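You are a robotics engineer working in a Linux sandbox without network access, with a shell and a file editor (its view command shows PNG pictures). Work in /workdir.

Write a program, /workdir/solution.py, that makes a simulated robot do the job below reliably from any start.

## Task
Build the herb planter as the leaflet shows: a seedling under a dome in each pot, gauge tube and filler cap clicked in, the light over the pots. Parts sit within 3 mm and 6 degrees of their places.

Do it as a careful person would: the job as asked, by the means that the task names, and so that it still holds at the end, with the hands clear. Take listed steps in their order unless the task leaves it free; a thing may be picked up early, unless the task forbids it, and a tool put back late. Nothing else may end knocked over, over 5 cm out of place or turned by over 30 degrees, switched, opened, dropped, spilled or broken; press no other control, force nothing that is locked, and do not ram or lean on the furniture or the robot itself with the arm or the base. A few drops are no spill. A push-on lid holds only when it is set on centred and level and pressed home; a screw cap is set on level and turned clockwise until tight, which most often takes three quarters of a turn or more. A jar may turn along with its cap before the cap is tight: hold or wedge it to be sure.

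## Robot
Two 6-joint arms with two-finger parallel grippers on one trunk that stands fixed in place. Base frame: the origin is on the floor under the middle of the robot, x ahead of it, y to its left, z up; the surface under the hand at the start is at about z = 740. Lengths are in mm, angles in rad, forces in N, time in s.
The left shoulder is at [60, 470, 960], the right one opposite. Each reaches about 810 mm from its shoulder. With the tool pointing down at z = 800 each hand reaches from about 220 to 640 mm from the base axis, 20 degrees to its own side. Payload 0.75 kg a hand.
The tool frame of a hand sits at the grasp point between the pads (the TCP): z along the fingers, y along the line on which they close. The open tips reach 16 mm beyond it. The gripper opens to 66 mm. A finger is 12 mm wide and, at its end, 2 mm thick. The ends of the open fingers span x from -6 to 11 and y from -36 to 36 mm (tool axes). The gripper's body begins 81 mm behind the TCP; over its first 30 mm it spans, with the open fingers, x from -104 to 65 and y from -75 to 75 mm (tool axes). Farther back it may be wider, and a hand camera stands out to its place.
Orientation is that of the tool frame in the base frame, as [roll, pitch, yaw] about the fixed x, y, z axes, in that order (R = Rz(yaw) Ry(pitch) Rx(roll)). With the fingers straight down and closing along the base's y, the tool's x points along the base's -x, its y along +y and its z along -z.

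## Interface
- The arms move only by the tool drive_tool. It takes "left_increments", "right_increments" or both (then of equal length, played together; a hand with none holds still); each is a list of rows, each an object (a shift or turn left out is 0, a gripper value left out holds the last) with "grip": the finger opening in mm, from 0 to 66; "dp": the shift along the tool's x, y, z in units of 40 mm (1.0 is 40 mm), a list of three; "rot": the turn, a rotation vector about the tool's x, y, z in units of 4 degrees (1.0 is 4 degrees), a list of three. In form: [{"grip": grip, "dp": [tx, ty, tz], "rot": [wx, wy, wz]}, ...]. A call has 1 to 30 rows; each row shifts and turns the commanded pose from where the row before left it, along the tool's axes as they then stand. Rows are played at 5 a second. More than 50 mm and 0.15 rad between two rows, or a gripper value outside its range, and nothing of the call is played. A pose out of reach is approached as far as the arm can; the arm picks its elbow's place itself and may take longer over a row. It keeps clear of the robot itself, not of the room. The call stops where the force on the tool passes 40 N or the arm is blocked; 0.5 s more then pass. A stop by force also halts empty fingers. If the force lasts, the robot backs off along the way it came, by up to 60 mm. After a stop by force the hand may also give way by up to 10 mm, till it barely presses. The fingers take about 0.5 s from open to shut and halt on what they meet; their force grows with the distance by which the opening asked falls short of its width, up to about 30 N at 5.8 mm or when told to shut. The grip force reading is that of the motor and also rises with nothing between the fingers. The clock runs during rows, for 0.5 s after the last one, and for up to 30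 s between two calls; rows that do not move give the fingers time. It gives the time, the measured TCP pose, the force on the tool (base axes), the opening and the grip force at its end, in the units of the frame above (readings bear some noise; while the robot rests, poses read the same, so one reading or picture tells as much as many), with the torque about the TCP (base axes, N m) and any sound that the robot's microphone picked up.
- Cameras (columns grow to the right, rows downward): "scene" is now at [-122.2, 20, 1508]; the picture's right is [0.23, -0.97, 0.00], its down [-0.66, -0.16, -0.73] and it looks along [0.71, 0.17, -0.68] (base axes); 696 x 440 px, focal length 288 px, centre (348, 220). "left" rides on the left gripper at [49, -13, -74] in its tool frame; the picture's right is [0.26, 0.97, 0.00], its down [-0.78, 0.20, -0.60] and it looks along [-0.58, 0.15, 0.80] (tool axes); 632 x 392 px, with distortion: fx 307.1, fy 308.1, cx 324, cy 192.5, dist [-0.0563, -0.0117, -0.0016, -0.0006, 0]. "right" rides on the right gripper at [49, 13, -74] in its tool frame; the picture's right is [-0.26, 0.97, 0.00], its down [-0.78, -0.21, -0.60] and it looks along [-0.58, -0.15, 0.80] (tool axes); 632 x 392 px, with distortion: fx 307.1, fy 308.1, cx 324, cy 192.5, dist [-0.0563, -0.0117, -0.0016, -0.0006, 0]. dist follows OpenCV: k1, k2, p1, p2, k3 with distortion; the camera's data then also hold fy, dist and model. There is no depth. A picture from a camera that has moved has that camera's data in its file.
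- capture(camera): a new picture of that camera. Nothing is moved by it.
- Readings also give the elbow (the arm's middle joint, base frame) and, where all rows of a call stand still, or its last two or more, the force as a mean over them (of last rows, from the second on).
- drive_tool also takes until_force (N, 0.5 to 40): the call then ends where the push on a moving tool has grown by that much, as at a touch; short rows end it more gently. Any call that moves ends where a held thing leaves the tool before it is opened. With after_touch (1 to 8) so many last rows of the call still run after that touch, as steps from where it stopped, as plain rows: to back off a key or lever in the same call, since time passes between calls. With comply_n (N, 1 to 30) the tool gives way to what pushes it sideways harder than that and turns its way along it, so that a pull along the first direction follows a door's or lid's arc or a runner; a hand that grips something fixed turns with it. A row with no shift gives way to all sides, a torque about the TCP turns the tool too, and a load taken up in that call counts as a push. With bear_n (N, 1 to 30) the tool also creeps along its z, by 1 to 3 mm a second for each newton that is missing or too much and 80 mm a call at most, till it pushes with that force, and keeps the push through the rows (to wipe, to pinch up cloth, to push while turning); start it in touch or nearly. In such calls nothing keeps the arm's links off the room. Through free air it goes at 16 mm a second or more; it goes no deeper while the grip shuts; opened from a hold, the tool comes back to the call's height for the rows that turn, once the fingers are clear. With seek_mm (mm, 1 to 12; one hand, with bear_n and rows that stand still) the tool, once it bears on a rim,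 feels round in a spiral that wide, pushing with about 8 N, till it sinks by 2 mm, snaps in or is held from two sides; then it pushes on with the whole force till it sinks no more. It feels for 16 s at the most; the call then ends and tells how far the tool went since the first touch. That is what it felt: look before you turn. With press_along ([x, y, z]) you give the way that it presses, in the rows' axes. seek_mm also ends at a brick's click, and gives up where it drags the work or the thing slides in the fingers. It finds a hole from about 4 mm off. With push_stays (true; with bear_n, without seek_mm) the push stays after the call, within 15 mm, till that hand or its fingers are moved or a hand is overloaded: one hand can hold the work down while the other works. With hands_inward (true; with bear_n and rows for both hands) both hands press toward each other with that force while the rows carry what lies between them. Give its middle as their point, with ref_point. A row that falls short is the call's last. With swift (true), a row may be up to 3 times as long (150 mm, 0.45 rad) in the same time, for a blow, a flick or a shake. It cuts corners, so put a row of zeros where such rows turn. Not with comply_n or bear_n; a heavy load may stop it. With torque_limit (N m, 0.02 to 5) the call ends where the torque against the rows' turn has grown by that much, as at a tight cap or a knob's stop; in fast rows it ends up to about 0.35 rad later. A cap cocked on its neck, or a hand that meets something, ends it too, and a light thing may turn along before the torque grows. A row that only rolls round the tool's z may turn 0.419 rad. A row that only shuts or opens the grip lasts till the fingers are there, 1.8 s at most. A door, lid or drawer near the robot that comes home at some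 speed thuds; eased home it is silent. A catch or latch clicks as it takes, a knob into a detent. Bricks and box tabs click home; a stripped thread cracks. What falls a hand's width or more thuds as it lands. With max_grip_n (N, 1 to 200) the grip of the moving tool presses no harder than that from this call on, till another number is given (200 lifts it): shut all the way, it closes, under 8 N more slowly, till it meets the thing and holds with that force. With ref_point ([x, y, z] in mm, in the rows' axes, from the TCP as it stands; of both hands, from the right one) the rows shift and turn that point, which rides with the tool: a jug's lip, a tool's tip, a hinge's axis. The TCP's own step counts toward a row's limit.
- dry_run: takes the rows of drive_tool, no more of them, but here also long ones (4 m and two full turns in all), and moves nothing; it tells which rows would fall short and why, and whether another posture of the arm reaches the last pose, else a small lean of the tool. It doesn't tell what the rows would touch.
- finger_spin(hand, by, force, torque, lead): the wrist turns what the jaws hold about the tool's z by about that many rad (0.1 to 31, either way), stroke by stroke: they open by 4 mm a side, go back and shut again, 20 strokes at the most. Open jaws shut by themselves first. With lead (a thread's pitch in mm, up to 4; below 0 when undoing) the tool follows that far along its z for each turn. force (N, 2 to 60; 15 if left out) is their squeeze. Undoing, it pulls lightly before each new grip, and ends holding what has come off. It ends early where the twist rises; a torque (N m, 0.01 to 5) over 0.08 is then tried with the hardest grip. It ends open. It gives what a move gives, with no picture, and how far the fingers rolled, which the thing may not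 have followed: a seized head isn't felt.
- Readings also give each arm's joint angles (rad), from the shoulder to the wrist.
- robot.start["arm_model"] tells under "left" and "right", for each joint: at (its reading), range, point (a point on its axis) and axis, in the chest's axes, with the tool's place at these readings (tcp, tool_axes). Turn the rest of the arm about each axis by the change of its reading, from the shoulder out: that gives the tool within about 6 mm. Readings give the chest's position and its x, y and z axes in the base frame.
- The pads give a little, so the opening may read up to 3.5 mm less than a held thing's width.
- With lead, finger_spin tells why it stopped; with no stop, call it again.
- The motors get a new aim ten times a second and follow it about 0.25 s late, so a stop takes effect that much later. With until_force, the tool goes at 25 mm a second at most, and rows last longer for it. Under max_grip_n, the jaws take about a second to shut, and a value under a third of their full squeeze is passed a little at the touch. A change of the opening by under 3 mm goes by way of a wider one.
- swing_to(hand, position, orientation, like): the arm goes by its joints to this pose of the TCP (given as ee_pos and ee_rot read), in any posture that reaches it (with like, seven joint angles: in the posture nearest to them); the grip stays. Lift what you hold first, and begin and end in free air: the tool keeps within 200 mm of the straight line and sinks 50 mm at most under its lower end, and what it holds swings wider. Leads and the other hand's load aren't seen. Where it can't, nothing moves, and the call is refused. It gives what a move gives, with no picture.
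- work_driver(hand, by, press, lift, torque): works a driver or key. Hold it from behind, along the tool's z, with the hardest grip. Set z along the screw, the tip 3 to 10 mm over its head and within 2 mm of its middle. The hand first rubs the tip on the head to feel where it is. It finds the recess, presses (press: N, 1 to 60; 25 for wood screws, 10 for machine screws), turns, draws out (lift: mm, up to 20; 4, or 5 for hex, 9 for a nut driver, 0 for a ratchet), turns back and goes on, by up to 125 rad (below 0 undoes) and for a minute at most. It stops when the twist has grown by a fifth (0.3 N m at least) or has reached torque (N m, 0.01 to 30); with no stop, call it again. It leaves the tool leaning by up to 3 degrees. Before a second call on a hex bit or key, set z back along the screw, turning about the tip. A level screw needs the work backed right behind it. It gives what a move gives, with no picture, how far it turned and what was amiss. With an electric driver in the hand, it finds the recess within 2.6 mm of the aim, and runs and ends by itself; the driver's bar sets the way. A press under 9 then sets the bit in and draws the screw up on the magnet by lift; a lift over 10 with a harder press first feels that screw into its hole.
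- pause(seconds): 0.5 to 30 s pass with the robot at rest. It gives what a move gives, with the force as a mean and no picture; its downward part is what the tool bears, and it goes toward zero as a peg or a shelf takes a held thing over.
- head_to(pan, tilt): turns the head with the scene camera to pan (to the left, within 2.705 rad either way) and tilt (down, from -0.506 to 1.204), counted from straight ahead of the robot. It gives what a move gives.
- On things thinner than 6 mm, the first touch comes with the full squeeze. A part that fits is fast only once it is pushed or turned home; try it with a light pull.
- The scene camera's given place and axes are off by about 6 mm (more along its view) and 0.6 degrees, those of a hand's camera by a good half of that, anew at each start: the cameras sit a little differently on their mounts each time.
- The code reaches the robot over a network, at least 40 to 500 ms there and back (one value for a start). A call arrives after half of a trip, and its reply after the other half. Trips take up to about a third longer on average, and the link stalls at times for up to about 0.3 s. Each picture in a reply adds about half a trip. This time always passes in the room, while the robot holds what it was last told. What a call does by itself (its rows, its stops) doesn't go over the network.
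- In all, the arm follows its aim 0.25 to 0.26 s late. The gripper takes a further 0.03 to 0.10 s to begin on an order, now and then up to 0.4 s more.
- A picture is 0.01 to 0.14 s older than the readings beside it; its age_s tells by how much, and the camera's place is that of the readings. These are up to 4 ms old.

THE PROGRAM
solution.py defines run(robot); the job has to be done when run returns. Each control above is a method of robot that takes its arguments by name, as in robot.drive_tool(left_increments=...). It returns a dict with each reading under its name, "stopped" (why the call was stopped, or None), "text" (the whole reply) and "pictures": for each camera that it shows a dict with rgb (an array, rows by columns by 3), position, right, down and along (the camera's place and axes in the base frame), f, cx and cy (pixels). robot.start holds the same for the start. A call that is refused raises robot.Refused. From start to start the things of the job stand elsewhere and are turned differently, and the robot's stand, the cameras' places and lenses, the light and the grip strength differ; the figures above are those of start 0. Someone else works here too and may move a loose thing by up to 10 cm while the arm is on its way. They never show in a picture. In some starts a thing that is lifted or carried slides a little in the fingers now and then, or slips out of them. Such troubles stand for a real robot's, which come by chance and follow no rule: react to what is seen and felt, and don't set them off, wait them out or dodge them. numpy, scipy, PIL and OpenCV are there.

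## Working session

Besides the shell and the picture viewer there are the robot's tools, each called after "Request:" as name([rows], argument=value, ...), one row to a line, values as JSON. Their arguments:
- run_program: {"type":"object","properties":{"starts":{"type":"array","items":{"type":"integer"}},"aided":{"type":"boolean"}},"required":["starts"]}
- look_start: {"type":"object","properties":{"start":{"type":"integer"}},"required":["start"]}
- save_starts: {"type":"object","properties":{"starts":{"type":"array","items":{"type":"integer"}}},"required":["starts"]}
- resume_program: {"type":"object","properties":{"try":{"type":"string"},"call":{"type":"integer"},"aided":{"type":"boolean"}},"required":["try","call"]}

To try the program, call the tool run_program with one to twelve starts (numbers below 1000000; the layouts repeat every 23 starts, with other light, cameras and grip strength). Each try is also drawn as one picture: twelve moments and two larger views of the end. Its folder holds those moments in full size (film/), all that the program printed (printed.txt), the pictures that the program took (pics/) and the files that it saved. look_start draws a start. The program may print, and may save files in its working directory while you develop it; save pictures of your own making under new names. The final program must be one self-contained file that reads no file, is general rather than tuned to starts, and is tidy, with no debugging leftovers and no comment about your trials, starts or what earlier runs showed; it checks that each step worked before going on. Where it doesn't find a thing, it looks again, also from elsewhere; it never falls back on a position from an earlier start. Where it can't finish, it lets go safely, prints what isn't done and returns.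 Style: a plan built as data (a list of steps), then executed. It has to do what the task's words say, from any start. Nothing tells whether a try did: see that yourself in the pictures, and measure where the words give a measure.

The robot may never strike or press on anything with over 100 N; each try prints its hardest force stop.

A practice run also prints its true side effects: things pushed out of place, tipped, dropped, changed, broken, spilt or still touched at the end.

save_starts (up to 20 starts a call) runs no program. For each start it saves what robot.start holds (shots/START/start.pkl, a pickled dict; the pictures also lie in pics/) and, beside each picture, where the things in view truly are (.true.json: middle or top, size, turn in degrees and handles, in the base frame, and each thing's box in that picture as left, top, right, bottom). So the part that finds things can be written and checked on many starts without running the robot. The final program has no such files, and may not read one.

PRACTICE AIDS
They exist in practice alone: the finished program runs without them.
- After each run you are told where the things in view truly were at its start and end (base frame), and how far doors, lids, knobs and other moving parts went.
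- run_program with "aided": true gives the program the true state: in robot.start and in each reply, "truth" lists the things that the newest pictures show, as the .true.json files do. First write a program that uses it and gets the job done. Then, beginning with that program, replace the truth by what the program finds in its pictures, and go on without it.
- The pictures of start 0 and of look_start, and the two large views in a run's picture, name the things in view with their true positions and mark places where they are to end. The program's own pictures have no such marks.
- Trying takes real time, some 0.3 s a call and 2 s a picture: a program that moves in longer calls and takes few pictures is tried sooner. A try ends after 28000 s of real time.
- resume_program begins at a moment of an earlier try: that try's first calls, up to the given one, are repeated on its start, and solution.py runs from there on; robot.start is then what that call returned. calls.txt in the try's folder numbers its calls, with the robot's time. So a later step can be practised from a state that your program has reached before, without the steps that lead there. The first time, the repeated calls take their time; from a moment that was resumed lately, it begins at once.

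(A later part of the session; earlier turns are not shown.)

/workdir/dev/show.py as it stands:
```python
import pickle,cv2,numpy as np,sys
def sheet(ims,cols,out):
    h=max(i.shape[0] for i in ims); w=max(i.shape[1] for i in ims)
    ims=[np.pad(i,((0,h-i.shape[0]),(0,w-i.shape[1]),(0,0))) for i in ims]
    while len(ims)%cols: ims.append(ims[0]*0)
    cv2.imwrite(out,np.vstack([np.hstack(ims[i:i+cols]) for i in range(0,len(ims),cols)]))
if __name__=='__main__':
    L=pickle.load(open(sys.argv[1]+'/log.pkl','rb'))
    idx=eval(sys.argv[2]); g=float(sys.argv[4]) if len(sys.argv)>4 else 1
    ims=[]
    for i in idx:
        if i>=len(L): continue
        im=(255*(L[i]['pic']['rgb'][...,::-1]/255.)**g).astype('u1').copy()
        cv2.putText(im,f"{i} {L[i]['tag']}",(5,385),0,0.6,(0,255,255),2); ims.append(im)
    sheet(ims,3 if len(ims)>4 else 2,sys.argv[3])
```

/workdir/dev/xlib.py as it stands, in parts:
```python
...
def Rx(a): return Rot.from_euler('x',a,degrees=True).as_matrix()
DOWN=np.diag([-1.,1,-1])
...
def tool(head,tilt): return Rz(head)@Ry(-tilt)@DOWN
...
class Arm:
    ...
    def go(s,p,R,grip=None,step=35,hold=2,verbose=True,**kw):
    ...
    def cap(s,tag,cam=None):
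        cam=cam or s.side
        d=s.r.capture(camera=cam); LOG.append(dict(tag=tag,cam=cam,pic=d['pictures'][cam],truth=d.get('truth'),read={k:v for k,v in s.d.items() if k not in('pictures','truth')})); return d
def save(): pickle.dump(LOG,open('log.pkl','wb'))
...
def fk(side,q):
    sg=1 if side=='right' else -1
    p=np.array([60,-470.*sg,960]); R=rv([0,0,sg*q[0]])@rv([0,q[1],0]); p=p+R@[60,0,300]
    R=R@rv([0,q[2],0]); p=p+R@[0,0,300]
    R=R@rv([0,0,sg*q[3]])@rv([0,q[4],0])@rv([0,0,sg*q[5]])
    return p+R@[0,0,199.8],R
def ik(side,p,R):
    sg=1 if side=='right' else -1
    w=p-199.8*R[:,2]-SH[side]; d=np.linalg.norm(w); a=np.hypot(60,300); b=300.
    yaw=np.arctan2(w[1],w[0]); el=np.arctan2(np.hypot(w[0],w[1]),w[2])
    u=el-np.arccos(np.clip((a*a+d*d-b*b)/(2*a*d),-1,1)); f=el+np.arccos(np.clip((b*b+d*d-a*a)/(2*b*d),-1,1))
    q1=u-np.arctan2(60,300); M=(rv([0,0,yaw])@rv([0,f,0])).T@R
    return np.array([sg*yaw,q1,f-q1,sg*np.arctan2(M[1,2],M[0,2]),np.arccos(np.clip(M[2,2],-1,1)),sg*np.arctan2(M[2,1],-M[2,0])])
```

```bash
cd /workdir; cat > dev/plot.py <<'E'
import numpy as np, cv2
def plot(series,w=480,h=260,title=''):
    im=np.full((h,w,3),255,'u1'); xs=np.concatenate([s[0] for s in series]); ys=np.concatenate([s[1] for s in series])
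    x0,x1,y0,y1=xs.min(),xs.max()+1e-9,ys.min(),ys.max()+1e-9
    for (x,y),c in zip(series,[(0,0,200),(0,140,0),(200,0,0),(0,140,200),(160,0,160),(90,90,90)]*5):
        P=np.stack([10+(np.array(x)-x0)/(x1-x0)*(w-20),h-10-(np.array(y)-y0)/(y1-y0)*(h-35)],-1).astype('i4')
        cv2.polylines(im,[P],False,c,1,cv2.LINE_AA)
        for p in P: cv2.circle(im,tuple(p.tolist()),2,c,-1)
    cv2.putText(im,f'{title} x[{x0:.1f},{x1:.1f}] y[{y0:.1f},{y1:.1f}]',(5,15),0,.45,(0,0,0),1); return im
E
python3 -c "
import sys; sys.path.insert(0,'dev')
from plot import *; from show import sheet; import pickle
np.set_printoptions(suppress=True,precision=1,linewidth=150)
o=pickle.load(open('runs/008_start0/out.pkl','rb')); n=len(o)//2
print('real s per call',np.mean([a[-2] for a in o]))
ims=[]
for j in range(6):
    S=[]
    for part in (o[:n],o[n:]):
        a=[x for x in part if x[0]==f'j{j}']; q0=part[0][2][j]
        S.append((np.array([x[2][j]-q0 for x in a])*1e3,np.array([x[3][j]-q0 for x in a])*1e3))
    ims.append(plot(S,title=f'j{j}'))
sheet(ims,3,'/tmp/a.png')
for x in o[:n]:
    if x[0][0]!='j': print(x[0],x[1],(x[3]-x[2])*1e3,x[5]-x[4],x[6])
"
```

```text
real s per call 0.804987858419549
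go 2.0 [ -4.   -5.8 -13.8   1.9  11.2  -2.9] [3.1 0.5 6.7] [0.7, 0.9, 2.6]
hold 3.2 [ -3.7  -5.4 -12.4   2.    7.4  -2.8] [3.2 0.8 6.2] [0.7, 1.2, 2.9]
hold 4.4 [ -3.9  -6.  -10.2   2.1   5.9  -3.1] [3.  0.5 5.9] [1.5, 0.6, 1.8]
hold 5.7 [-3.9 -6.1 -9.1  2.1  4.8 -3.1] [2.9 0.4 5.6] [0.0, -0.3, 2.7]
hold 6.9 [ -3.4  -4.7 -10.2   1.8   6.5  -2.4] [2.7 0.5 5.2] [0.3, -0.3, 2.3]
hold 8.1 [-3.4 -4.8 -9.2  1.8  5.7 -2.5] [2.6 0.4 5. ] [0.3, -0.2, 2.3]
hold 9.4 [-3.5 -4.9 -8.1  1.8  4.6 -2.5] [2.5 0.3 4.7] [0.5, -0.1, 1.0]
down 171.2 [ 0.6  1.  -6.   2.1  4.7 -1.7] [0.3 1.1 1.2] [2.0, 1.3, 1.2]
down 172.0 [ 1.2 -3.  -7.4 -0.   7.  -0.8] [0.6 1.3 3.5] [0.7, 0.2, 2.2]
down 172.8 [ 1.  -2.7 -9.5 -0.   6.8 -1. ] [1.2 1.7 4. ] [0.0, -2.0, 1.3]
down 173.6 [  1.1  -4.7 -12.   -0.    8.3   0.2] [1.7 2.2 5.7] [0.1, -0.6, 1.9]
down 174.4 [  0.5  -5.3 -11.6   3.1   6.6  -2.3] [1.8 2.5 5.9] [1.0, 1.3, 2.0]
down 175.3 [  1.3  -3.3 -14.3   2.9   7.3  -1.3] [2.  3.2 5.7] [0.7, -0.1, 3.2]
down 176.1 [ 1.3 -7.1 -9.3  2.9  6.1 -1.4] [1.2 2.5 6.1] [-0.1, 0.3, 2.9]
down 176.9 [  1.6  -4.7 -12.6   2.6   9.   -0.9] [1.4 2.8 5.8] [-0.5, 0.3, 2.2]
down 177.8 [  0.9  -2.9 -14.9   2.8   9.5  -1.7] [2.  2.9 5.6] [-0.1, -0.6, 1.4]
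down 178.6 [  0.8  -2.6 -17.1   2.8  11.3  -1.8] [2.3 3.1 6. ] [0.1, 0.1, 1.8]
up 179.4 [  0.9   0.4 -13.5   2.8   4.8  -1.8] [2.1 3.  3.7] [1.2, 1.8, 2.0]
up 180.2 [ 1.   3.2 -8.5  4.1  0.1 -3.6] [1.2 2.5 1. ] [2.1, 2.5, 0.7]
up 181.1 [ 0.1  7.1 -8.2  5.   3.  -6.1] [ 0.6  1.6 -1.1] [-0.3, 0.2, -0.6]
up 181.9 [-0.3 10.2 -6.3  4.5 -0.1 -4.2] [ 0.5  1.2 -3.1] [1.4, 1.2, -0.7]
up 182.7 [-0.3 11.9 -1.2  4.2 -1.9 -5.1] [-0.6  0.2 -5.4] [1.8, 2.2, -1.7]
up 183.6 [-0.3 16.  -1.   3.4 -0.2 -3.6] [-1.1 -0.4 -7.5] [1.1, 0.7, -3.1]
up 184.4 [-1.4 17.7  3.8  5.8 -1.4 -7.3] [-2.1 -1.5 -9.7] [0.1, 0.1, -2.3]
up 185.2 [-0.3 20.4  4.9  5.  -0.3 -5.7] [ -3.   -1.7 -11.4] [0.9, 0.8, -2.8]
up 186.1 [ 0.  24.1  0.6  4.7  2.3 -5.2] [ -2.6  -1.2 -12. ] [0.3, 1.5, -4.4]
up 186.9 [-0.1 22.8  3.9  5.  -1.6 -5.5] [ -2.7  -1.3 -12.2] [0.6, 0.8, -3.6]
```

View /tmp/a.png

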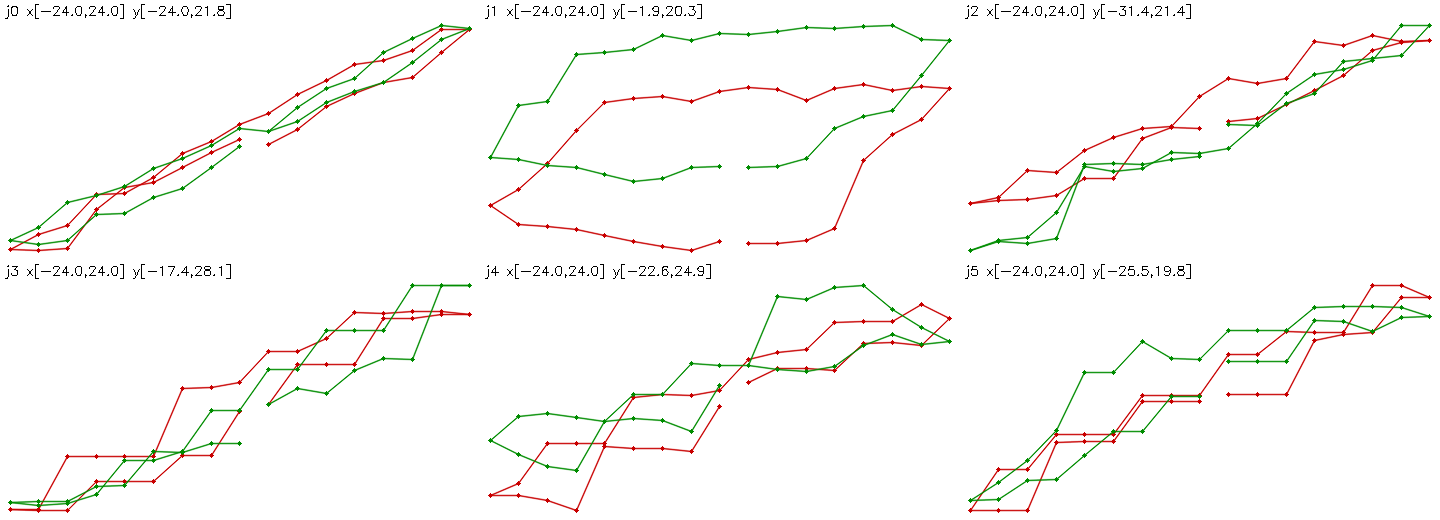

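```bash
cd /workdir; python3 -c "
import sys; sys.path.insert(0,'dev')
from plot import *; from show import sheet; import pickle
np.set_printoptions(suppress=True,precision=1,linewidth=150)
o=pickle.load(open('runs/008_start0/out.pkl','rb')); n=len(o)//2
ims=[]
J=[0,1,3,4,5,6]
for j in range(6):
    S=[]
    for part in (o[:n],o[n:]):
        a=[x for x in part if x[0]==f'j{j}']; q0=part[0][2][j]
        S.append((np.array([x[2][j]-q0 for x in a])*1e3,np.array([x[9][J[j]]-q0 for x in a])*1e3))
    ims.append(plot(S,title=f'j{j}'))
sheet(ims,3,'/tmp/a.png')
for x in o[n:]:
    if x[0][0]!='j': print(x[0],(np.array(x[9])[J]-x[2])*1e3,x[5]-x[4],x[6],round(x[8],2))
"
cat > solution.py <<'E'
import sys; sys.path.insert(0,'/workdir/dev')
from xlib import *
def run(robot):
    t0=time.time(); print('t0',time.strftime('%X'))
    L=Arm(robot,'left'); R=Arm(robot,'right')
    L.go([170,560,1020],tool(30,0),verbose=False); R.go([170,-560,1020],tool(-30,0),verbose=False)
    print(time.time()-t0,R.d['clock'])
    for pan,tilt in ((0,0.85),(-0.45,0.8),(0.45,0.8)):
        robot.head_to(pan=pan,tilt=tilt); R.cap('scene','scene')
    print(time.time()-t0)
    # survey views with each hand
    for A,sg in ((R,1),(L,-1)):
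        for (x,y,z),h,t in (((330,-420,1010),0,-15),((520,-420,1000),0,-10),((520,-250,1010),40,0),((340,-200,1010),20,-15),((400,-60,1000),80,0),((450,-80,1000),-10,5),((430,-130,930),50,25)):
            A.go([x,y*sg,z],tool(h*sg,t),verbose=False,step=48); A.cap('survey')
        A.go([170,-560*sg,1020],tool(-30*sg,0),verbose=False,step=48)
    print('t1',time.strftime('%X'),time.time()-t0,L.d['clock'])
    save()
E
```

```text
go [ -2.1   1.7 -12.6   9.3  19.3  -8.2] [-0.3 -0.2  1.6] [-6.2, -7.1, 1.1] 1.53
hold [ -2.1   3.7 -15.6   9.3  19.3  -8.2] [ 0.4 -0.   1.6] [-5.6, -7.4, 0.8] 1.3
hold [ -2.1   5.7 -15.6   7.3  19.3  -8.2] [0.5 0.1 1.6] [-5.5, -6.9, 0.5] 1.01
hold [ -2.1   5.7 -17.6   7.3  19.3  -8.2] [0.6 0.2 1.7] [-5.5, -5.4, 1.0] 0.97
hold [ -2.1   5.7 -17.6   7.3  19.3  -8.2] [0.7 0.3 1.7] [-5.0, -4.7, 0.8] 1.53
hold [ -2.1   5.7 -19.6   7.3  19.3  -8.2] [0.8 0.4 1.7] [-4.7, -5.1, -0.5] 0.81
hold [ -2.1   5.7 -19.6   7.3  19.3  -8.2] [0.9 0.5 1.7] [-3.6, -4.5, 0.4] 1.24
down [ -0.1   6.3 -11.1   2.6  12.2  -5.5] [ 0.4 -0.2 -1.1] [-1.4, -1.8, 0.0] 0.73
down [ -0.1   3.8 -13.5   2.9  13.1  -5.9] [0.7 0.1 1.1] [-1.0, -1.5, 1.8] 0.75
down [ -0.1   3.3 -15.8   3.1  16.9  -6.2] [0.8 0.6 3.1] [-2.1, -2.3, 1.7] 0.75
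down [ -0.1   0.7 -17.1   3.4  14.8  -6.6] [1.4 1.  5.4] [-1.1, 0.1, 2.1] 0.72
down [ -0.1  -1.8 -15.3   3.7  13.6  -5. ] [1.1 1.2 5.6] [1.0, 1.8, 2.2] 0.86
down [ -0.1  -2.4 -15.5   4.   13.3  -5.4] [1.4 1.1 6.3] [0.6, 0.1, 3.0] 1.31
down [ -0.1  -2.1 -17.6   2.3  15.1  -5.7] [1.6 1.2 7.2] [0.5, 0.3, 2.7] 0.72
down [ -0.1  -0.7 -18.7   2.5  13.8  -6.1] [1.6 1.5 6.7] [-0.3, -0.2, 2.5] 0.65
down [ -0.1  -2.4 -18.7   2.8  15.5  -4.5] [1.7 1.6 7.3] [0.3, 0.6, 3.2] 0.87
down [ -0.1  -1.2 -18.7   3.1  13.2  -4.9] [1.8 1.5 6.4] [-0.4, 1.0, 1.9] 0.74
up [ -0.1   1.6 -14.7   2.8   8.5  -4.5] [1.8 1.5 4.1] [-0.5, -0.9, 2.0] 0.77
up [ -0.1   4.3 -12.7   2.5   6.8  -4.1] [1.4 1.1 1.7] [-1.1, -0.3, 0.8] 0.78
up [ -0.1   6.9 -10.6   2.3   6.1  -2.7] [ 1.   0.6 -0.7] [-1.6, -1.7, -0.2] 0.84
up [-0.1  9.6 -8.5  2.   6.3 -2.4] [ 0.4 -0.2 -3. ] [-1.4, -1.1, -0.7] 0.92
up [-0.1 14.2 -8.3  1.7  6.6 -2. ] [-0.1 -0.9 -5.5] [-2.2, -2.9, -1.3] 0.66
up [-0.1 14.7 -6.1  1.4  5.8 -1.6] [-0.4 -1.3 -7.7] [-1.4, -1.1, -1.0] 1.04
up [-0.1 17.3 -5.8  1.1  5.9 -1.2] [-0.7 -1.8 -9.8] [-2.9, -3.0, -2.1] 0.81
up [-0.1 19.8 -5.5  0.9  6.1 -0.9] [ -0.8  -1.9 -11.3] [-2.6, -2.5, -2.2] 0.87
up [-0.1 22.3 -4.1  0.6  5.2 -0.5] [ -0.9  -2.  -13. ] [-2.0, -2.1, -2.8] 0.93
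up [-0.1 24.7 -3.6  0.3  5.3 -0.2] [ -1.2  -2.4 -14.7] [-1.3, -0.6, -3.3] 0.82
```

View /tmp/a.png

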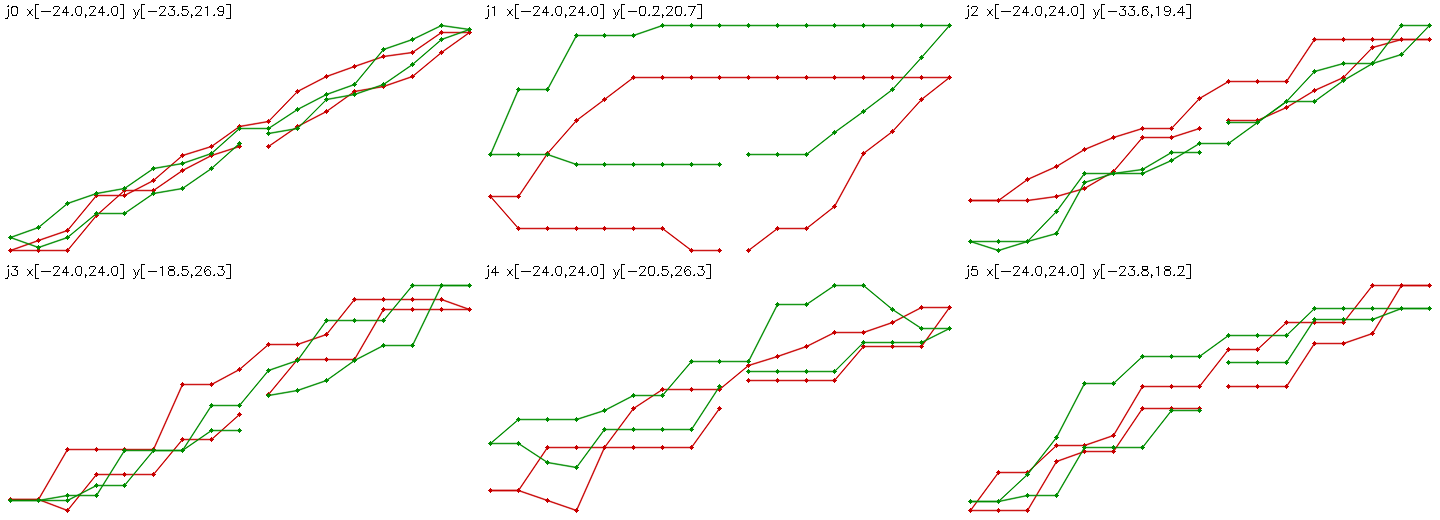

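Request:
run_program(starts=[1,19,16], aided=true)

```text
start 1: the program ran to its end; ended at 63 s after 38 calls; force stops 0; side effects: none; picture: runs/009_start1/film.png
truly, at the start (base frame, mm): planter trough middle [508.0, 68.0, 770.0], turned -83.0 degrees; planter deck middle [567.0, 524.0, 765.0], turned -169.0 degrees; seedling pot middle [428.0, -346.0, 770.0], turned -107.0 degrees; basil seedling middle [386.0, -69.0, 776.0], turned -152.0 degrees; seedling dome middle [393.0, -217.0, 765.0], turned 134.0 degrees; seedling pot middle [445.0, -146.0, 770.0], turned -90.0 degrees; basil seedling middle [646.0, -4.0, 776.0], turned 132.0 degrees; seedling dome middle [530.0, -225.0, 765.0], turned 102.0 degrees; seedling pot middle [732.0, -291.0, 766.0], turned 22.0 degrees; basil seedling middle [758.0, -189.0, 776.0], turned 89.0 degrees; seedling dome middle [454.0, -474.0, 761.0], turned -55.0 degrees; seedling pot middle [367.0, 95.0, 766.0], turned 90.0 degrees; basil seedling middle [621.0, -347.0, 780.0], turned 80.0 degrees; seedling dome middle [605.0, -221.0, 765.0], turned -90.0 degrees; level float middle [565.0, -340.0, 788.0], turned -90.0 degrees; light post middle [602.0, 367.0, 809.0], turned -84.0 degrees
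truly, at the end (base frame, mm): planter trough middle [508.0, 68.0, 770.0], turned -83.0 degrees; planter deck middle [567.0, 524.0, 765.0], turned -169.0 degrees; seedling pot middle [428.0, -346.0, 770.0], turned -107.0 degrees; basil seedling middle [386.0, -69.0, 776.0], turned -152.0 degrees; seedling dome middle [393.0, -217.0, 765.0], turned 134.0 degrees; seedling pot middle [445.0, -146.0, 770.0], turned -90.0 degrees; basil seedling middle [646.0, -4.0, 776.0], turned 132.0 degrees; seedling dome middle [530.0, -225.0, 765.0], turned 102.0 degrees; seedling pot middle [732.0, -291.0, 766.0], turned 22.0 degrees; basil seedling middle [758.0, -189.0, 776.0], turned 89.0 degrees; seedling dome middle [454.0, -474.0, 761.0], turned -55.0 degrees; seedling pot middle [367.0, 95.0, 766.0], turned 90.0 degrees; basil seedling middle [621.0, -347.0, 780.0], turned 80.0 degrees; seedling dome middle [605.0, -221.0, 765.0], turned -90.0 degrees; level float middle [565.0, -340.0, 788.0], turned -90.0 degrees; light post middle [602.0, 367.0, 809.0], turned -84.0 degrees
t0 21:51:41
7.079931974411011 7.8
17.234104871749878
t1 21:53:02 80.92780184745789 63.1

start 19: the program ran to its end; ended at 61 s after 38 calls; force stops 0; side effects: none; picture: runs/009_start19/film.png
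truly, at the start (base frame, mm): planter trough middle [473.0, 176.0, 770.0], turned 179.0 degrees; planter deck middle [493.0, 460.0, 763.0], turned 177.0 degrees; seedling pot middle [334.0, -80.0, 766.0], turned 15.0 degrees; basil seedling middle [545.0, -44.0, 776.0], turned -71.0 degrees; seedling dome middle [394.0, -408.0, 761.0], turned 44.0 degrees; seedling pot middle [461.0, -194.0, 770.0], turned 131.0 degrees; basil seedling middle [586.0, -219.0, 780.0], turned -17.0 degrees; seedling dome middle [522.0, 55.0, 761.0], turned -155.0 degrees; seedling pot middle [514.0, -284.0, 770.0], turned -39.0 degrees; basil seedling middle [585.0, 60.0, 776.0], turned -173.0 degrees; seedling dome middle [468.0, -353.0, 765.0], turned -170.0 degrees; seedling pot middle [742.0, -271.0, 766.0], turned 67.0 degrees; basil seedling middle [623.0, -70.0, 776.0], turned 173.0 degrees; seedling dome middle [477.0, -30.0, 761.0], turned -32.0 degrees; level float middle [559.0, -351.0, 788.0], turned -91.0 degrees; light post middle [612.0, 321.0, 809.0], turned -93.0 degrees
truly, at the end (base frame, mm): planter trough middle [473.0, 176.0, 770.0], turned 179.0 degrees; planter deck middle [493.0, 460.0, 763.0], turned 177.0 degrees; seedling pot middle [334.0, -80.0, 766.0], turned 15.0 degrees; basil seedling middle [545.0, -44.0, 776.0], turned -71.0 degrees; seedling dome middle [394.0, -408.0, 761.0], turned 44.0 degrees; seedling pot middle [461.0, -194.0, 770.0], turned 131.0 degrees; basil seedling middle [586.0, -219.0, 780.0], turned -17.0 degrees; seedling dome middle [522.0, 55.0, 761.0], turned -155.0 degrees; seedling pot middle [514.0, -284.0, 770.0], turned -39.0 degrees; basil seedling middle [585.0, 60.0, 776.0], turned -173.0 degrees; seedling dome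 middle [468.0, -353.0, 765.0], turned -170.0 degrees; seedling pot middle [742.0, -271.0, 766.0], turned 67.0 degrees; basil seedling middle [623.0, -70.0, 776.0], turned 173.0 degrees; seedling dome middle [477.0, -30.0, 761.0], turned -32.0 degrees; level float middle [559.0, -351.0, 788.0], turned -91.0 degrees; light post middle [612.0, 321.0, 809.0], turned -93.0 degrees
t0 21:51:44
7.131354331970215 7.4
16.904102563858032
t1 21:53:04 79.98669004440308 60.7

start 16: the program ran to its end; ended at 66 s after 38 calls; force stops 0; side effects: none; picture: runs/009_start16/film.png
truly, at the start (base frame, mm): planter trough middle [381.0, 143.0, 770.0], turned 106.0 degrees; planter deck middle [485.0, 593.0, 765.0], turned 21.0 degrees; seedling pot middle [363.0, -372.0, 766.0], turned 92.0 degrees; basil seedling middle [247.0, -176.0, 776.0], turned 85.0 degrees; seedling dome middle [470.0, -405.0, 761.0], turned 84.0 degrees; seedling pot middle [467.0, -215.0, 770.0], turned -88.0 degrees; basil seedling middle [696.0, -128.0, 776.0], turned 106.0 degrees; seedling dome middle [340.0, -170.0, 765.0], turned 62.0 degrees; seedling pot middle [549.0, 149.0, 766.0], turned -67.0 degrees; basil seedling middle [292.0, -286.0, 780.0], turned 33.0 degrees; seedling dome middle [566.0, 73.0, 761.0], turned -90.0 degrees; seedling pot middle [564.0, -101.0, 770.0], turned -70.0 degrees; basil seedling middle [587.0, -414.0, 776.0], turned 83.0 degrees; seedling dome middle [687.0, -244.0, 761.0], turned -126.0 degrees; level float middle [515.0, -290.0, 788.0], turned -90.0 degrees; light post middle [565.0, 379.0, 809.0], turned -91.0 degrees
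truly, at the end (base frame, mm): planter trough middle [381.0, 143.0, 770.0], turned 106.0 degrees; planter deck middle [485.0, 593.0, 765.0], turned 21.0 degrees; seedling pot middle [363.0, -372.0, 766.0], turned 92.0 degrees; basil seedling middle [247.0, -176.0, 776.0], turned 85.0 degrees; seedling dome middle [470.0, -405.0, 761.0], turned 84.0 degrees; seedling pot middle [467.0, -215.0, 770.0], turned -88.0 degrees; basil seedling middle [696.0, -128.0, 776.0], turned 106.0 degrees; seedling dome middle [340.0, -170.0, 765.0], turned 62.0 degrees; seedling pot middle [549.0, 149.0, 766.0], turned -67.0 degrees; basil seedling middle [292.0, -286.0, 780.0], turned 33.0 degrees; seedling dome middle [566.0, 73.0, 761.0], turned -90.0 degrees; seedling pot middle [564.0, -101.0, 770.0], turned -70.0 degrees; basil seedling middle [587.0, -414.0, 776.0], turned 83.0 degrees; seedling dome middle [687.0, -244.0, 761.0], turned -126.0 degrees; level float middle [515.0, -290.0, 788.0], turned -90.0 degrees; light post middle [565.0, 379.0, 809.0], turned -91.0 degrees
t0 21:51:44
7.148733139038086 7.5
17.914984464645386
t1 21:53:05 81.21790647506714 65.7
```

```bash
cd /workdir
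python3 dev/show.py runs/009_start19 "[0,1,3,4,5,6,7,8,9]" /tmp/a.png 0.8
```

```text
(no output)
```

View /tmp/a.png

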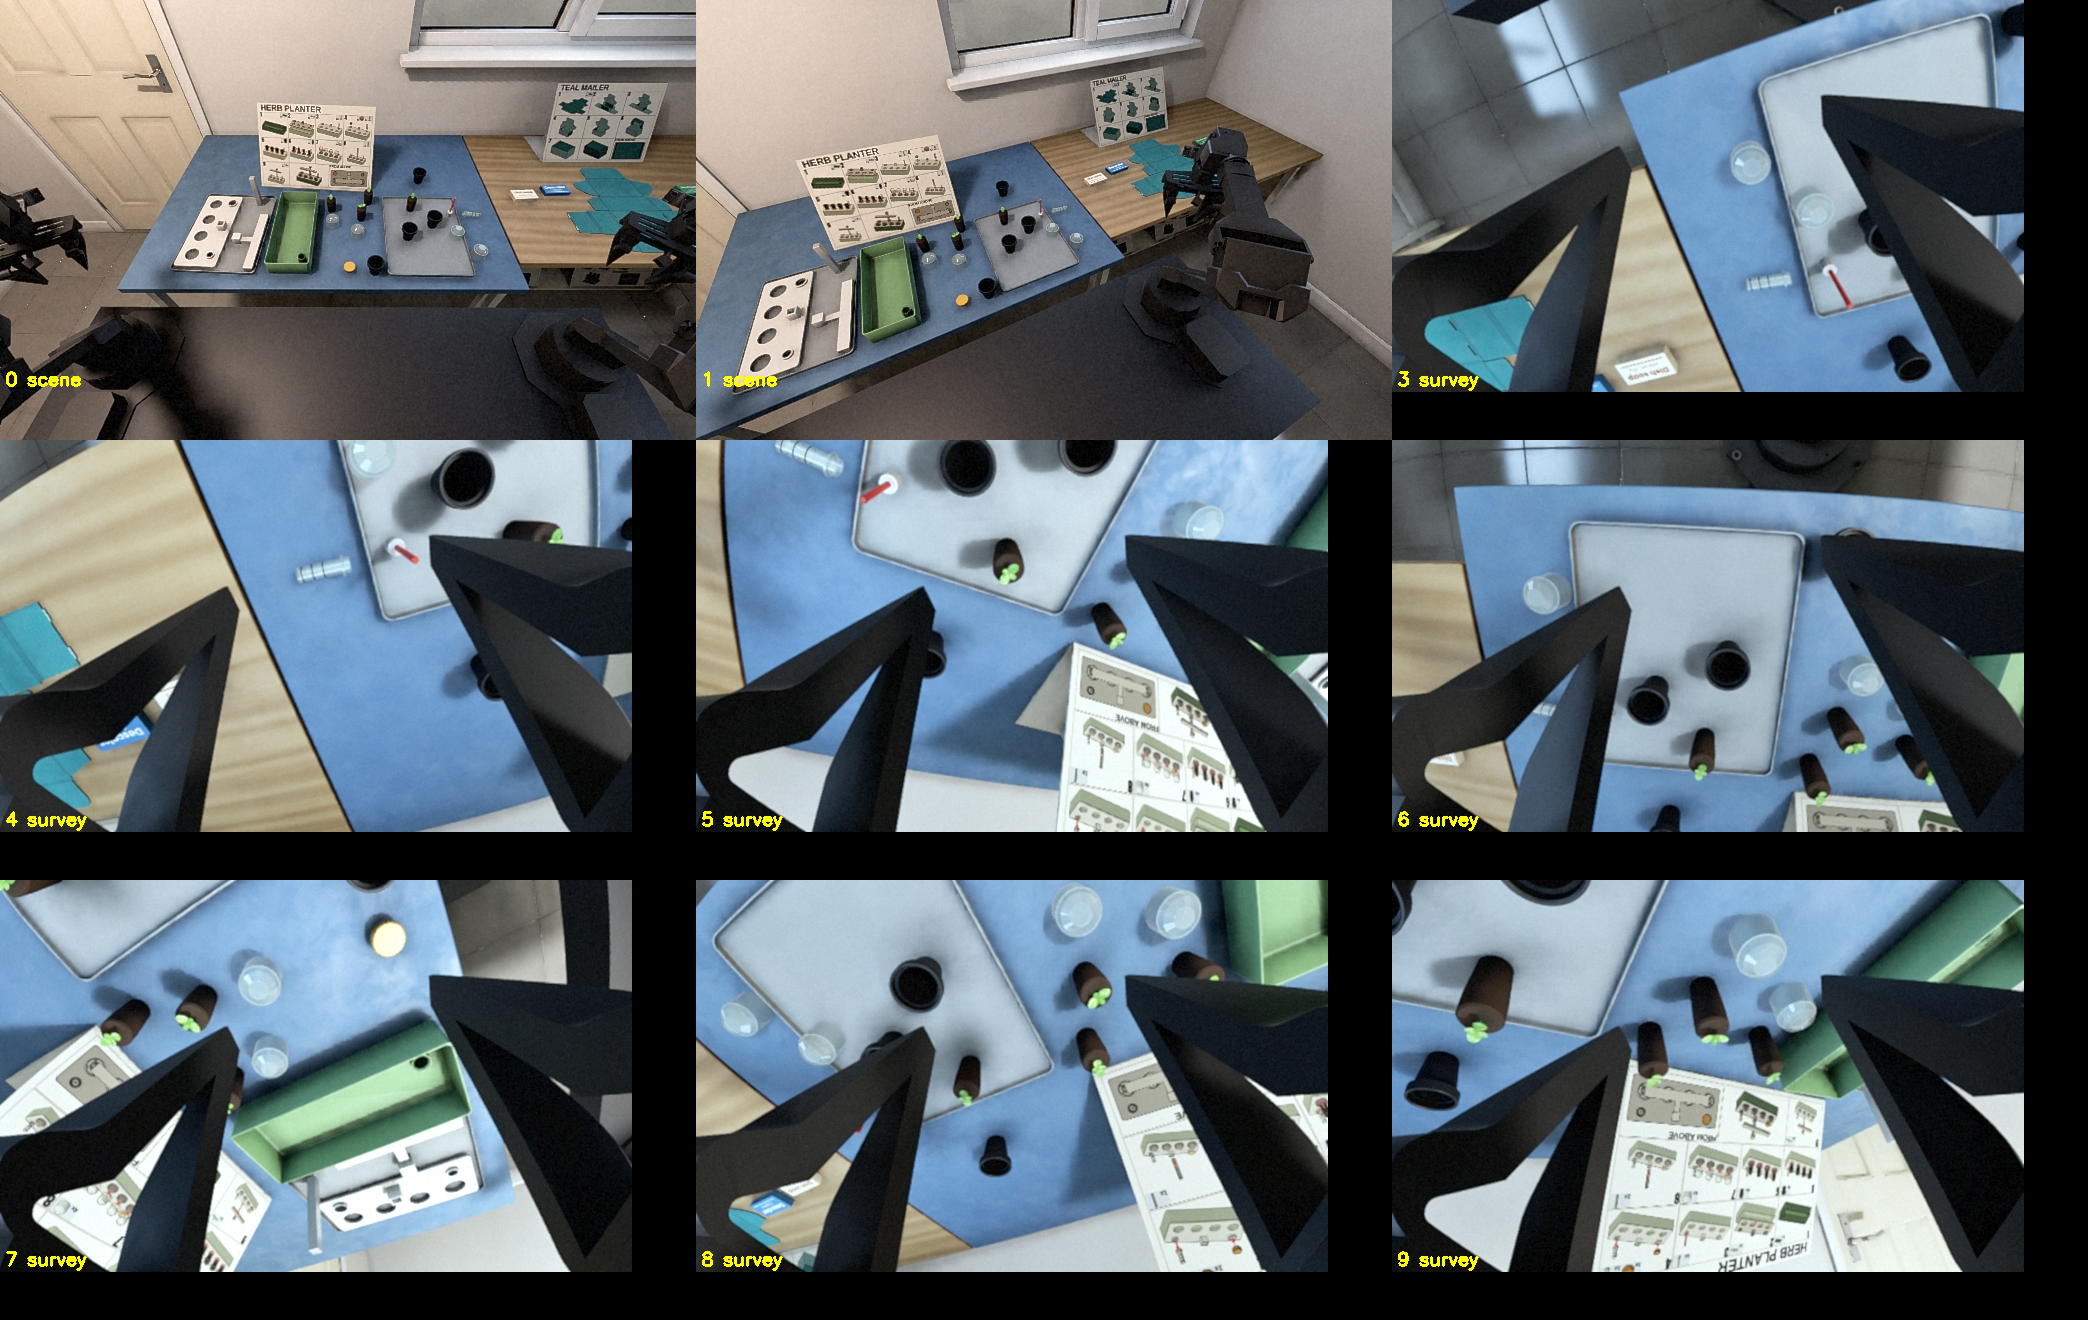

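```bash
cd /workdir; cat > solution.py <<'E'
import sys; sys.path.insert(0,'/workdir/dev')
from xlib import *
def run(robot):
    L=Arm(robot,'left'); R=Arm(robot,'right')
    T={t['name']:t for t in robot.start['truth']}
    tr=T['planter trough']
    def say(d): print([x for x in d['text'].split('\n') if not x.startswith(('right_','chest','head','left_j','left_el','left_ee'))])
    if abs(tr['yaw']+3)<2:
        R.go([300,-300,1000],DOWN)
        L.go([432,162,900],tool(-3,0),grip=40); L.go([432,162,788],tool(-3,0),step=20)
        say(L.go(L.cp,L.cR,grip=0,hold=4)); say(L.go([432,162,850],tool(-3,0),step=10))
        R.go([330,-130,900],tool(70,45)); R.cap('held'); R.cap('held','scene')
        L.go([420,250,850],tool(-40,0),step=15,hold=3); R.cap('held')
        say(L.go([420,250,780],tool(-40,0),step=8,until_force=5)); say(L.go(L.cp,L.cR,grip=30,hold=3)); L.go(L.cp+[0,0,100],L.cR)
        R.cap('end','scene')
    else:
        dq=np.radians([-1.26,-0.58,0.57,2.98,-0.48,1.71])
        def true(p,Rm): return fk('left',ik('left',np.array(p,float),Rm)-dq)
        # gripper seen by the other hand
        R.go([330,-130,1000],tool(90,45))
        for h in (0,-90,90):
            L.go(*true([330,60,950],tool(h,0))); R.cap('grip%d'%h)
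        L.go(*true([330,60,950],tool(90,0)),grip=10,hold=3); R.cap('gripshut'); L.cap('shut')
        L.go(*true([480,344,880],tool(0,0)),grip=50); L.cap('pre')
        L.go(*true([480,344,776],tool(0,0)),step=15); L.cap('at')
        say(L.go(L.cp,L.cR,grip=0,hold=4)); L.cap('closed')
        say(L.go(*true([480,344,830],tool(0,0)),step=10)); L.cap('lifted')
        L.go(*true([400,344,960],tool(0,0)),step=20)
        L.go(*true([400,150,1000],tool(0,0)),step=20); L.cap('carried')
        R.go([350,-130,960],tool(80,75)); R.cap('under')
        L.go(*true([400,150,1020],Rx(-40)@tool(0,0)),step=20); R.cap('under'); L.cap('tilted')
        L.go(*true([400,150,1020],Rx(-40)@tool(30,0)),step=20); R.cap('under')
        L.go(*true([400,344,960],tool(0,0)),step=20); L.go(*true([480,344,830],tool(0,0)),step=20)
        say(L.go(*true([480,344,765],tool(0,0)),step=8,until_force=5)); L.go(L.cp,L.cR,grip=50,hold=3); L.go(L.cp+[0,0,100],L.cR)
    save()
E
```

```text
(no output)
```

Request:
run_program(starts=[0,14], aided=true)

```text
start 0: the program ran to its end; ended at 54 s after 33 calls; force stops 0; side effects: none; picture: runs/010_start0/film.png
truly, at the start (base frame, mm): planter trough middle [522.0, -31.0, 770.0], turned -91.0 degrees; planter deck middle [480.0, 384.0, 763.0], turned 180.0 degrees; seedling pot middle [376.0, -125.0, 766.0], turned -120.0 degrees; basil seedling middle [608.0, -379.0, 780.0], turned -98.0 degrees; seedling dome middle [538.0, -281.0, 765.0], turned -110.0 degrees; seedling pot middle [752.0, -350.0, 766.0], turned -96.0 degrees; basil seedling middle [295.0, -207.0, 776.0], turned -163.0 degrees; seedling dome middle [522.0, -570.0, 761.0], turned 11.0 degrees; seedling pot middle [385.0, 115.0, 766.0], turned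 65.0 degrees; basil seedling middle [407.0, -316.0, 780.0], turned 133.0 degrees; seedling dome middle [368.0, -250.0, 765.0], turned -9.0 degrees; seedling pot middle [618.0, -304.0, 770.0], turned 21.0 degrees; basil seedling middle [633.0, -111.0, 776.0], turned -130.0 degrees; seedling dome middle [426.0, -395.0, 765.0], turned -2.0 degrees; level float middle [568.0, -444.0, 788.0], turned -91.0 degrees; light post middle [604.0, 250.0, 809.0], turned -90.0 degrees
truly, at the end (base frame, mm): planter trough middle [522.0, -31.0, 770.0], turned -91.0 degrees; planter deck middle [479.0, 379.0, 763.0], turned 180.0 degrees; seedling pot middle [376.0, -125.0, 766.0], turned -120.0 degrees; basil seedling middle [608.0, -379.0, 780.0], turned -98.0 degrees; seedling dome middle [538.0, -281.0, 765.0], turned -110.0 degrees; seedling pot middle [752.0, -350.0, 766.0], turned -96.0 degrees; basil seedling middle [295.0, -207.0, 776.0], turned -163.0 degrees; seedling dome middle [522.0, -570.0, 761.0], turned 11.0 degrees; seedling pot middle [385.0, 115.0, 766.0], turned 65.0 degrees; basil seedling middle [407.0, -316.0, 780.0], turned 133.0 degrees; seedling dome middle [368.0, -250.0, 765.0], turned -9.0 degrees; seedling pot middle [618.0, -304.0, 770.0], turned 21.0 degrees; basil seedling middle [633.0, -111.0, 776.0], turned -130.0 degrees; seedling dome middle [426.0, -395.0, 765.0], turned -2.0 degrees; level float middle [568.0, -444.0, 788.0], turned -91.0 degrees; light post middle [604.0, 250.0, 809.0], turned -90.0 degrees
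e 15.7 [1.4, -1.7, 1.8]
left cmd [330.  59. 948.] err [0.9 0.6 1.1] [ 0.12 -0.21  0.15] None 17.7 [1.5, -1.4, 1.6]
left cmd [481. 343. 878.] err [-4.4 -1.2  1.7] [-0.59  0.34  0.2 ] None 21.8 [-5.5, 2.5, -0.3]
left cmd [480. 342. 774.] err [ 1.6 -2.6  3. ] [-0.62 -0.46  0.34] None 24.4 [1.1, -0.4, 2.6]
left cmd [480. 342. 774.] err [ 1.  -2.6  2.2] [-0.61 -0.4   0.17] None 26.4 [-0.1, 0.9, 4.4]
['clock: 26.4', 'left_contact_force: [-0.1, 0.9, 4.4]', 'left_mean force: [0.34, 0.18, 3.07]', 'left_wrist_torque: [-0.14, 0.07, 0.01]', 'left_finger_gap: 25.5', 'left_grip_force: 30.1', "left joints allow a turn about the tool's z of: [3.316, -2.793]"]
left cmd [481. 343. 828.] err [ -6.6  -0.6 -13.1] [ 0.03  1.85 -0.26] None 28.8 [0.1, -0.5, -5.8]
['clock: 28.8', 'left_contact_force: [0.1, -0.5, -5.8]', 'left_mean force: [0.48, 0.09, -5.87]', 'left_wrist_torque: [0.0, -0.17, 0.01]', 'left_finger_gap: 25.5', 'left_grip_force: 30.3', "left joints allow a turn about the tool's z of: [3.316, -2.793]"]
left cmd [402. 345. 959.] err [ 0.9 -0.9 -4.3] [-0.3   0.55 -0.07] None 31.6 [6.5, -2.2, -2.6]
left cmd [401. 149. 999.] err [-1.8  0.2 -1.1] [-0.21  0.3   0.02] None 34.7 [-5.2, 6.6, -4.2]
right cmd [ 350. -130.  960.] err [-1.   1.7  5.4] [ 0.44 -0.48  0.09] None 36.9 [1.5, 1.6, 3.2]
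left cmd [ 396.  148. 1013.] err [ 0.2 -1.6 -8.3] [ 0.9   0.79 -0.16] None 39.3 [7.3, -4.4, -0.8]
left cmd [ 396.  148. 1013.] err [ 0.6 -0.6 -8.1] [ 0.36  0.54 -0.43] None 41.7 [3.9, -3.3, -2.7]
left cmd [402. 345. 959.] err [ 1.5 -2.9 -6.3] [-0.39  0.96  0.11] None 45.1 [7.2, -2.7, -1.2]
left cmd [481. 343. 828.] err [-4.1 -4.  -0.1] [-0.49  0.46  0.14] None 47.7 [-5.7, 1.5, -0.4]
left cmd [480. 342. 763.] err [ 0.6 -4.4 13.3] [-0.63  0.1   0.11] stopped in row 9 (left hand): the force on the tool changed by as much as was asked; the commanded pose now lies on the row's line, as far along as the tool got 51.0 [-0.2, 1.0, -2.1]
['clock: 51.0', 'left_contact_force: [-0.2, 1.0, -2.1]', 'left_wrist_torque: [-0.04, -0.4, -0.03]', 'left_finger_gap: 25.5', 'left_grip_force: 29.6', "left joints allow a turn about the tool's z of: [3.316, -2.793]", "stopped in row 9 (left hand): the force on the tool changed by as much as was asked; the commanded pose now lies on the row's line, as far along as the tool got"]
left cmd [480. 342. 763.] err [ 0.5 -4.2 13.2] [-0.52  0.09 -0.  ] None 52.6 [3.1, -1.5, -0.5]
left cmd [480. 342. 863.] err [-4.9 -1.   4. ] [-0.03  1.14  0.11] None 54.3 [1.3, -0.1, -4.3]

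start 14: the program ran to its end; ended at 25 s after 14 calls; force stops 0; side effects: none; picture: runs/010_start14/film.png
truly, at the start (base frame, mm): planter trough middle [429.0, 99.0, 770.0], turned -3.0 degrees; planter deck middle [455.0, 574.0, 763.0], turned -169.0 degrees; seedling pot middle [382.0, -167.0, 770.0], turned -175.0 degrees; basil seedling middle [450.0, -426.0, 776.0], turned 12.0 degrees; seedling dome middle [345.0, -234.0, 765.0], turned -91.0 degrees; seedling pot middle [456.0, -106.0, 770.0], turned 15.0 degrees; basil seedling middle [270.0, -14.0, 776.0], turned -160.0 degrees; seedling dome middle [606.0, -358.0, 761.0], turned -9.0 degrees; seedling pot middle [706.0, -317.0, 766.0], turned -114.0 degrees; basil seedling middle [556.0, -163.0, 780.0], turned 88.0 degrees; seedling dome middle [381.0, -85.0, 765.0], turned -116.0 degrees; seedling pot middle [555.0, -96.0, 770.0], turned -90.0 degrees; basil seedling middle [471.0, -18.0, 776.0], turned 159.0 degrees; seedling dome middle [678.0, -187.0, 761.0], turned -18.0 degrees; level float middle [515.0, -290.0, 788.0], turned -90.0 degrees; light post middle [603.0, 467.0, 809.0], turned -79.0 degrees
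truly, at the end (base frame, mm): planter trough middle [381.0, 199.0, 770.0], turned -39.0 degrees; planter deck middle [455.0, 574.0, 763.0], turned -169.0 degrees; seedling pot middle [382.0, -167.0, 770.0], turned -175.0 degrees; basil seedling middle [450.0, -426.0, 776.0], turned 12.0 degrees; seedling dome middle [345.0, -234.0, 765.0], turned -91.0 degrees; seedling pot middle [456.0, -106.0, 770.0], turned 15.0 degrees; basil seedling middle [270.0, -14.0, 776.0], turned -160.0 degrees; seedling dome middle [606.0, -358.0, 761.0], turned -9.0 degrees; seedling pot middle [706.0, -317.0, 766.0], turned -114.0 degrees; basil seedling middle [556.0, -163.0, 780.0], turned 88.0 degrees; seedling dome middle [381.0, -85.0, 765.0], turned -116.0 degrees; seedling pot middle [555.0, -96.0, 770.0], turned -90.0 degrees; basil seedling middle [471.0, -18.0, 776.0], turned 159.0 degrees; seedling dome middle [678.0, -187.0, 761.0], turned -18.0 degrees; level float middle [515.0, -290.0, 788.0], turned -90.0 degrees; light post middle [603.0, 467.0, 809.0], turned -79.0 degrees
right cmd [ 300. -300. 1000.] err [-3.  -2.7 -3.1] [-1.29  0.23 -0.03] None 3.4 [-3.3, -2.9, -0.9]
left cmd [432. 162. 900.] err [-3.6  0.5  1.2] [0.11 0.28 0.33] None 5.6 [-5.7, 4.7, 0.6]
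left cmd [432. 162. 788.] err [ 1.3 -2.4  3.8] [-0.39 -0.27  0.1 ] None 7.8 [1.1, -0.7, 2.5]
left cmd [432. 162. 788.] err [ 1.8 -0.2  3.3] [-0.34 -0.27 -0.53] None 9.6 [0.7, 0.3, 7.2]
['clock: 9.6', 'left_contact_force: [0.7, 0.3, 7.2]', 'left_mean force: [0.49, 0.37, 6.96]', 'left_wrist_torque: [0.29, 0.13, -0.11]', 'left_finger_gap: 2.8', 'left_grip_force: 32.9', "left joints allow a turn about the tool's z of: [3.665, -2.443]"]
left cmd [432. 162. 850.] err [ -6.6   5.2 -21.1] [ 1.63  2.04 -0.04] None 12.1 [1.9, -1.7, -10.0]
['clock: 12.1', 'left_contact_force: [1.9, -1.7, -10.0]', 'left_mean force: [1.38, -0.55, -10.42]', 'left_wrist_torque: [0.22, -0.18, 0.02]', 'left_finger_gap: 2.8', 'left_grip_force: 32.9', "left joints allow a turn about the tool's z of: [3.665, -2.269]"]
right cmd [ 330. -130.  900.] err [-1.2 -5.2 -7.9] [-1.4  -0.09  0.14] None 15.3 [-3.7, -2.4, 1.5]
left cmd [420. 250. 850.] err [ -4.    1.5 -11.7] [0.9  1.57 0.04] None 18.0 [7.2, -3.6, -8.0]
left cmd [420. 250. 780.] err [ 0.9 -1.4 20. ] [ 0.14  0.03 -0.37] stopped in row 8 (left hand): the force on the tool changed by as much as was asked; the commanded pose now lies on the row's line, as far along as the tool got 21.2 [1.1, -0.1, -5.1]
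['clock: 21.2', 'left_contact_force: [1.1, -0.1, -5.1]', 'left_wrist_torque: [0.2, -0.26, -0.01]', 'left_finger_gap: 2.8', 'left_grip_force: 33.3', "left joints allow a turn about the tool's z of: [2.793, -3.142]", "stopped in row 8 (left hand): the force on the tool changed by as much as was asked; the commanded pose now lies on the row's line, as far along as the tool got"]
left cmd [420. 250. 780.] err [ 0.2 -2.  20.2] [-0.16  0.13 -0.08] None 22.8 [1.6, -0.7, -1.0]
['clock: 22.8', 'left_contact_force: [1.6, -0.7, -1.0]', 'left_mean force: [1.45, -0.9, -1.71]', 'left_wrist_torque: [0.05, 0.06, -0.04]', 'left_finger_gap: 29.8', 'left_grip_force: 0.1', "left joints allow a turn about the tool's z of: [2.793, -3.142]"]
left cmd [420. 250. 880.] err [-2.  -0.2 14.2] [ 0.41  1.08 -0.08] None 24.4 [0.2, -0.3, -4.1]
```

```bash
cd /workdir
python3 - <<'E'
import pickle,cv2,numpy as np,sys
sys.path.insert(0,'dev')
from show import sheet
L=pickle.load(open('runs/010_start0/log.pkl','rb')); M=pickle.load(open('runs/010_start14/log.pkl','rb'))
print([l['tag'] for l in L])
def g(l,gm=.7):
    im=(255*(l['pic']['rgb'][...,::-1]/255.)**gm).astype('u1')
    return im[::-1,::-1].copy() if l['cam']=='right' else im
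sheet([g(L[i]) for i in (0,1,2,4,6,8,10,11,13)]+[g(M[0]),g(M[2]),g(L[9])],3,'/tmp/a.png')
E
```

```text
['grip0', 'grip-90', 'grip90', 'gripshut', 'shut', 'pre', 'at', 'closed', 'lifted', 'carried', 'under', 'under', 'tilted', 'under']
```

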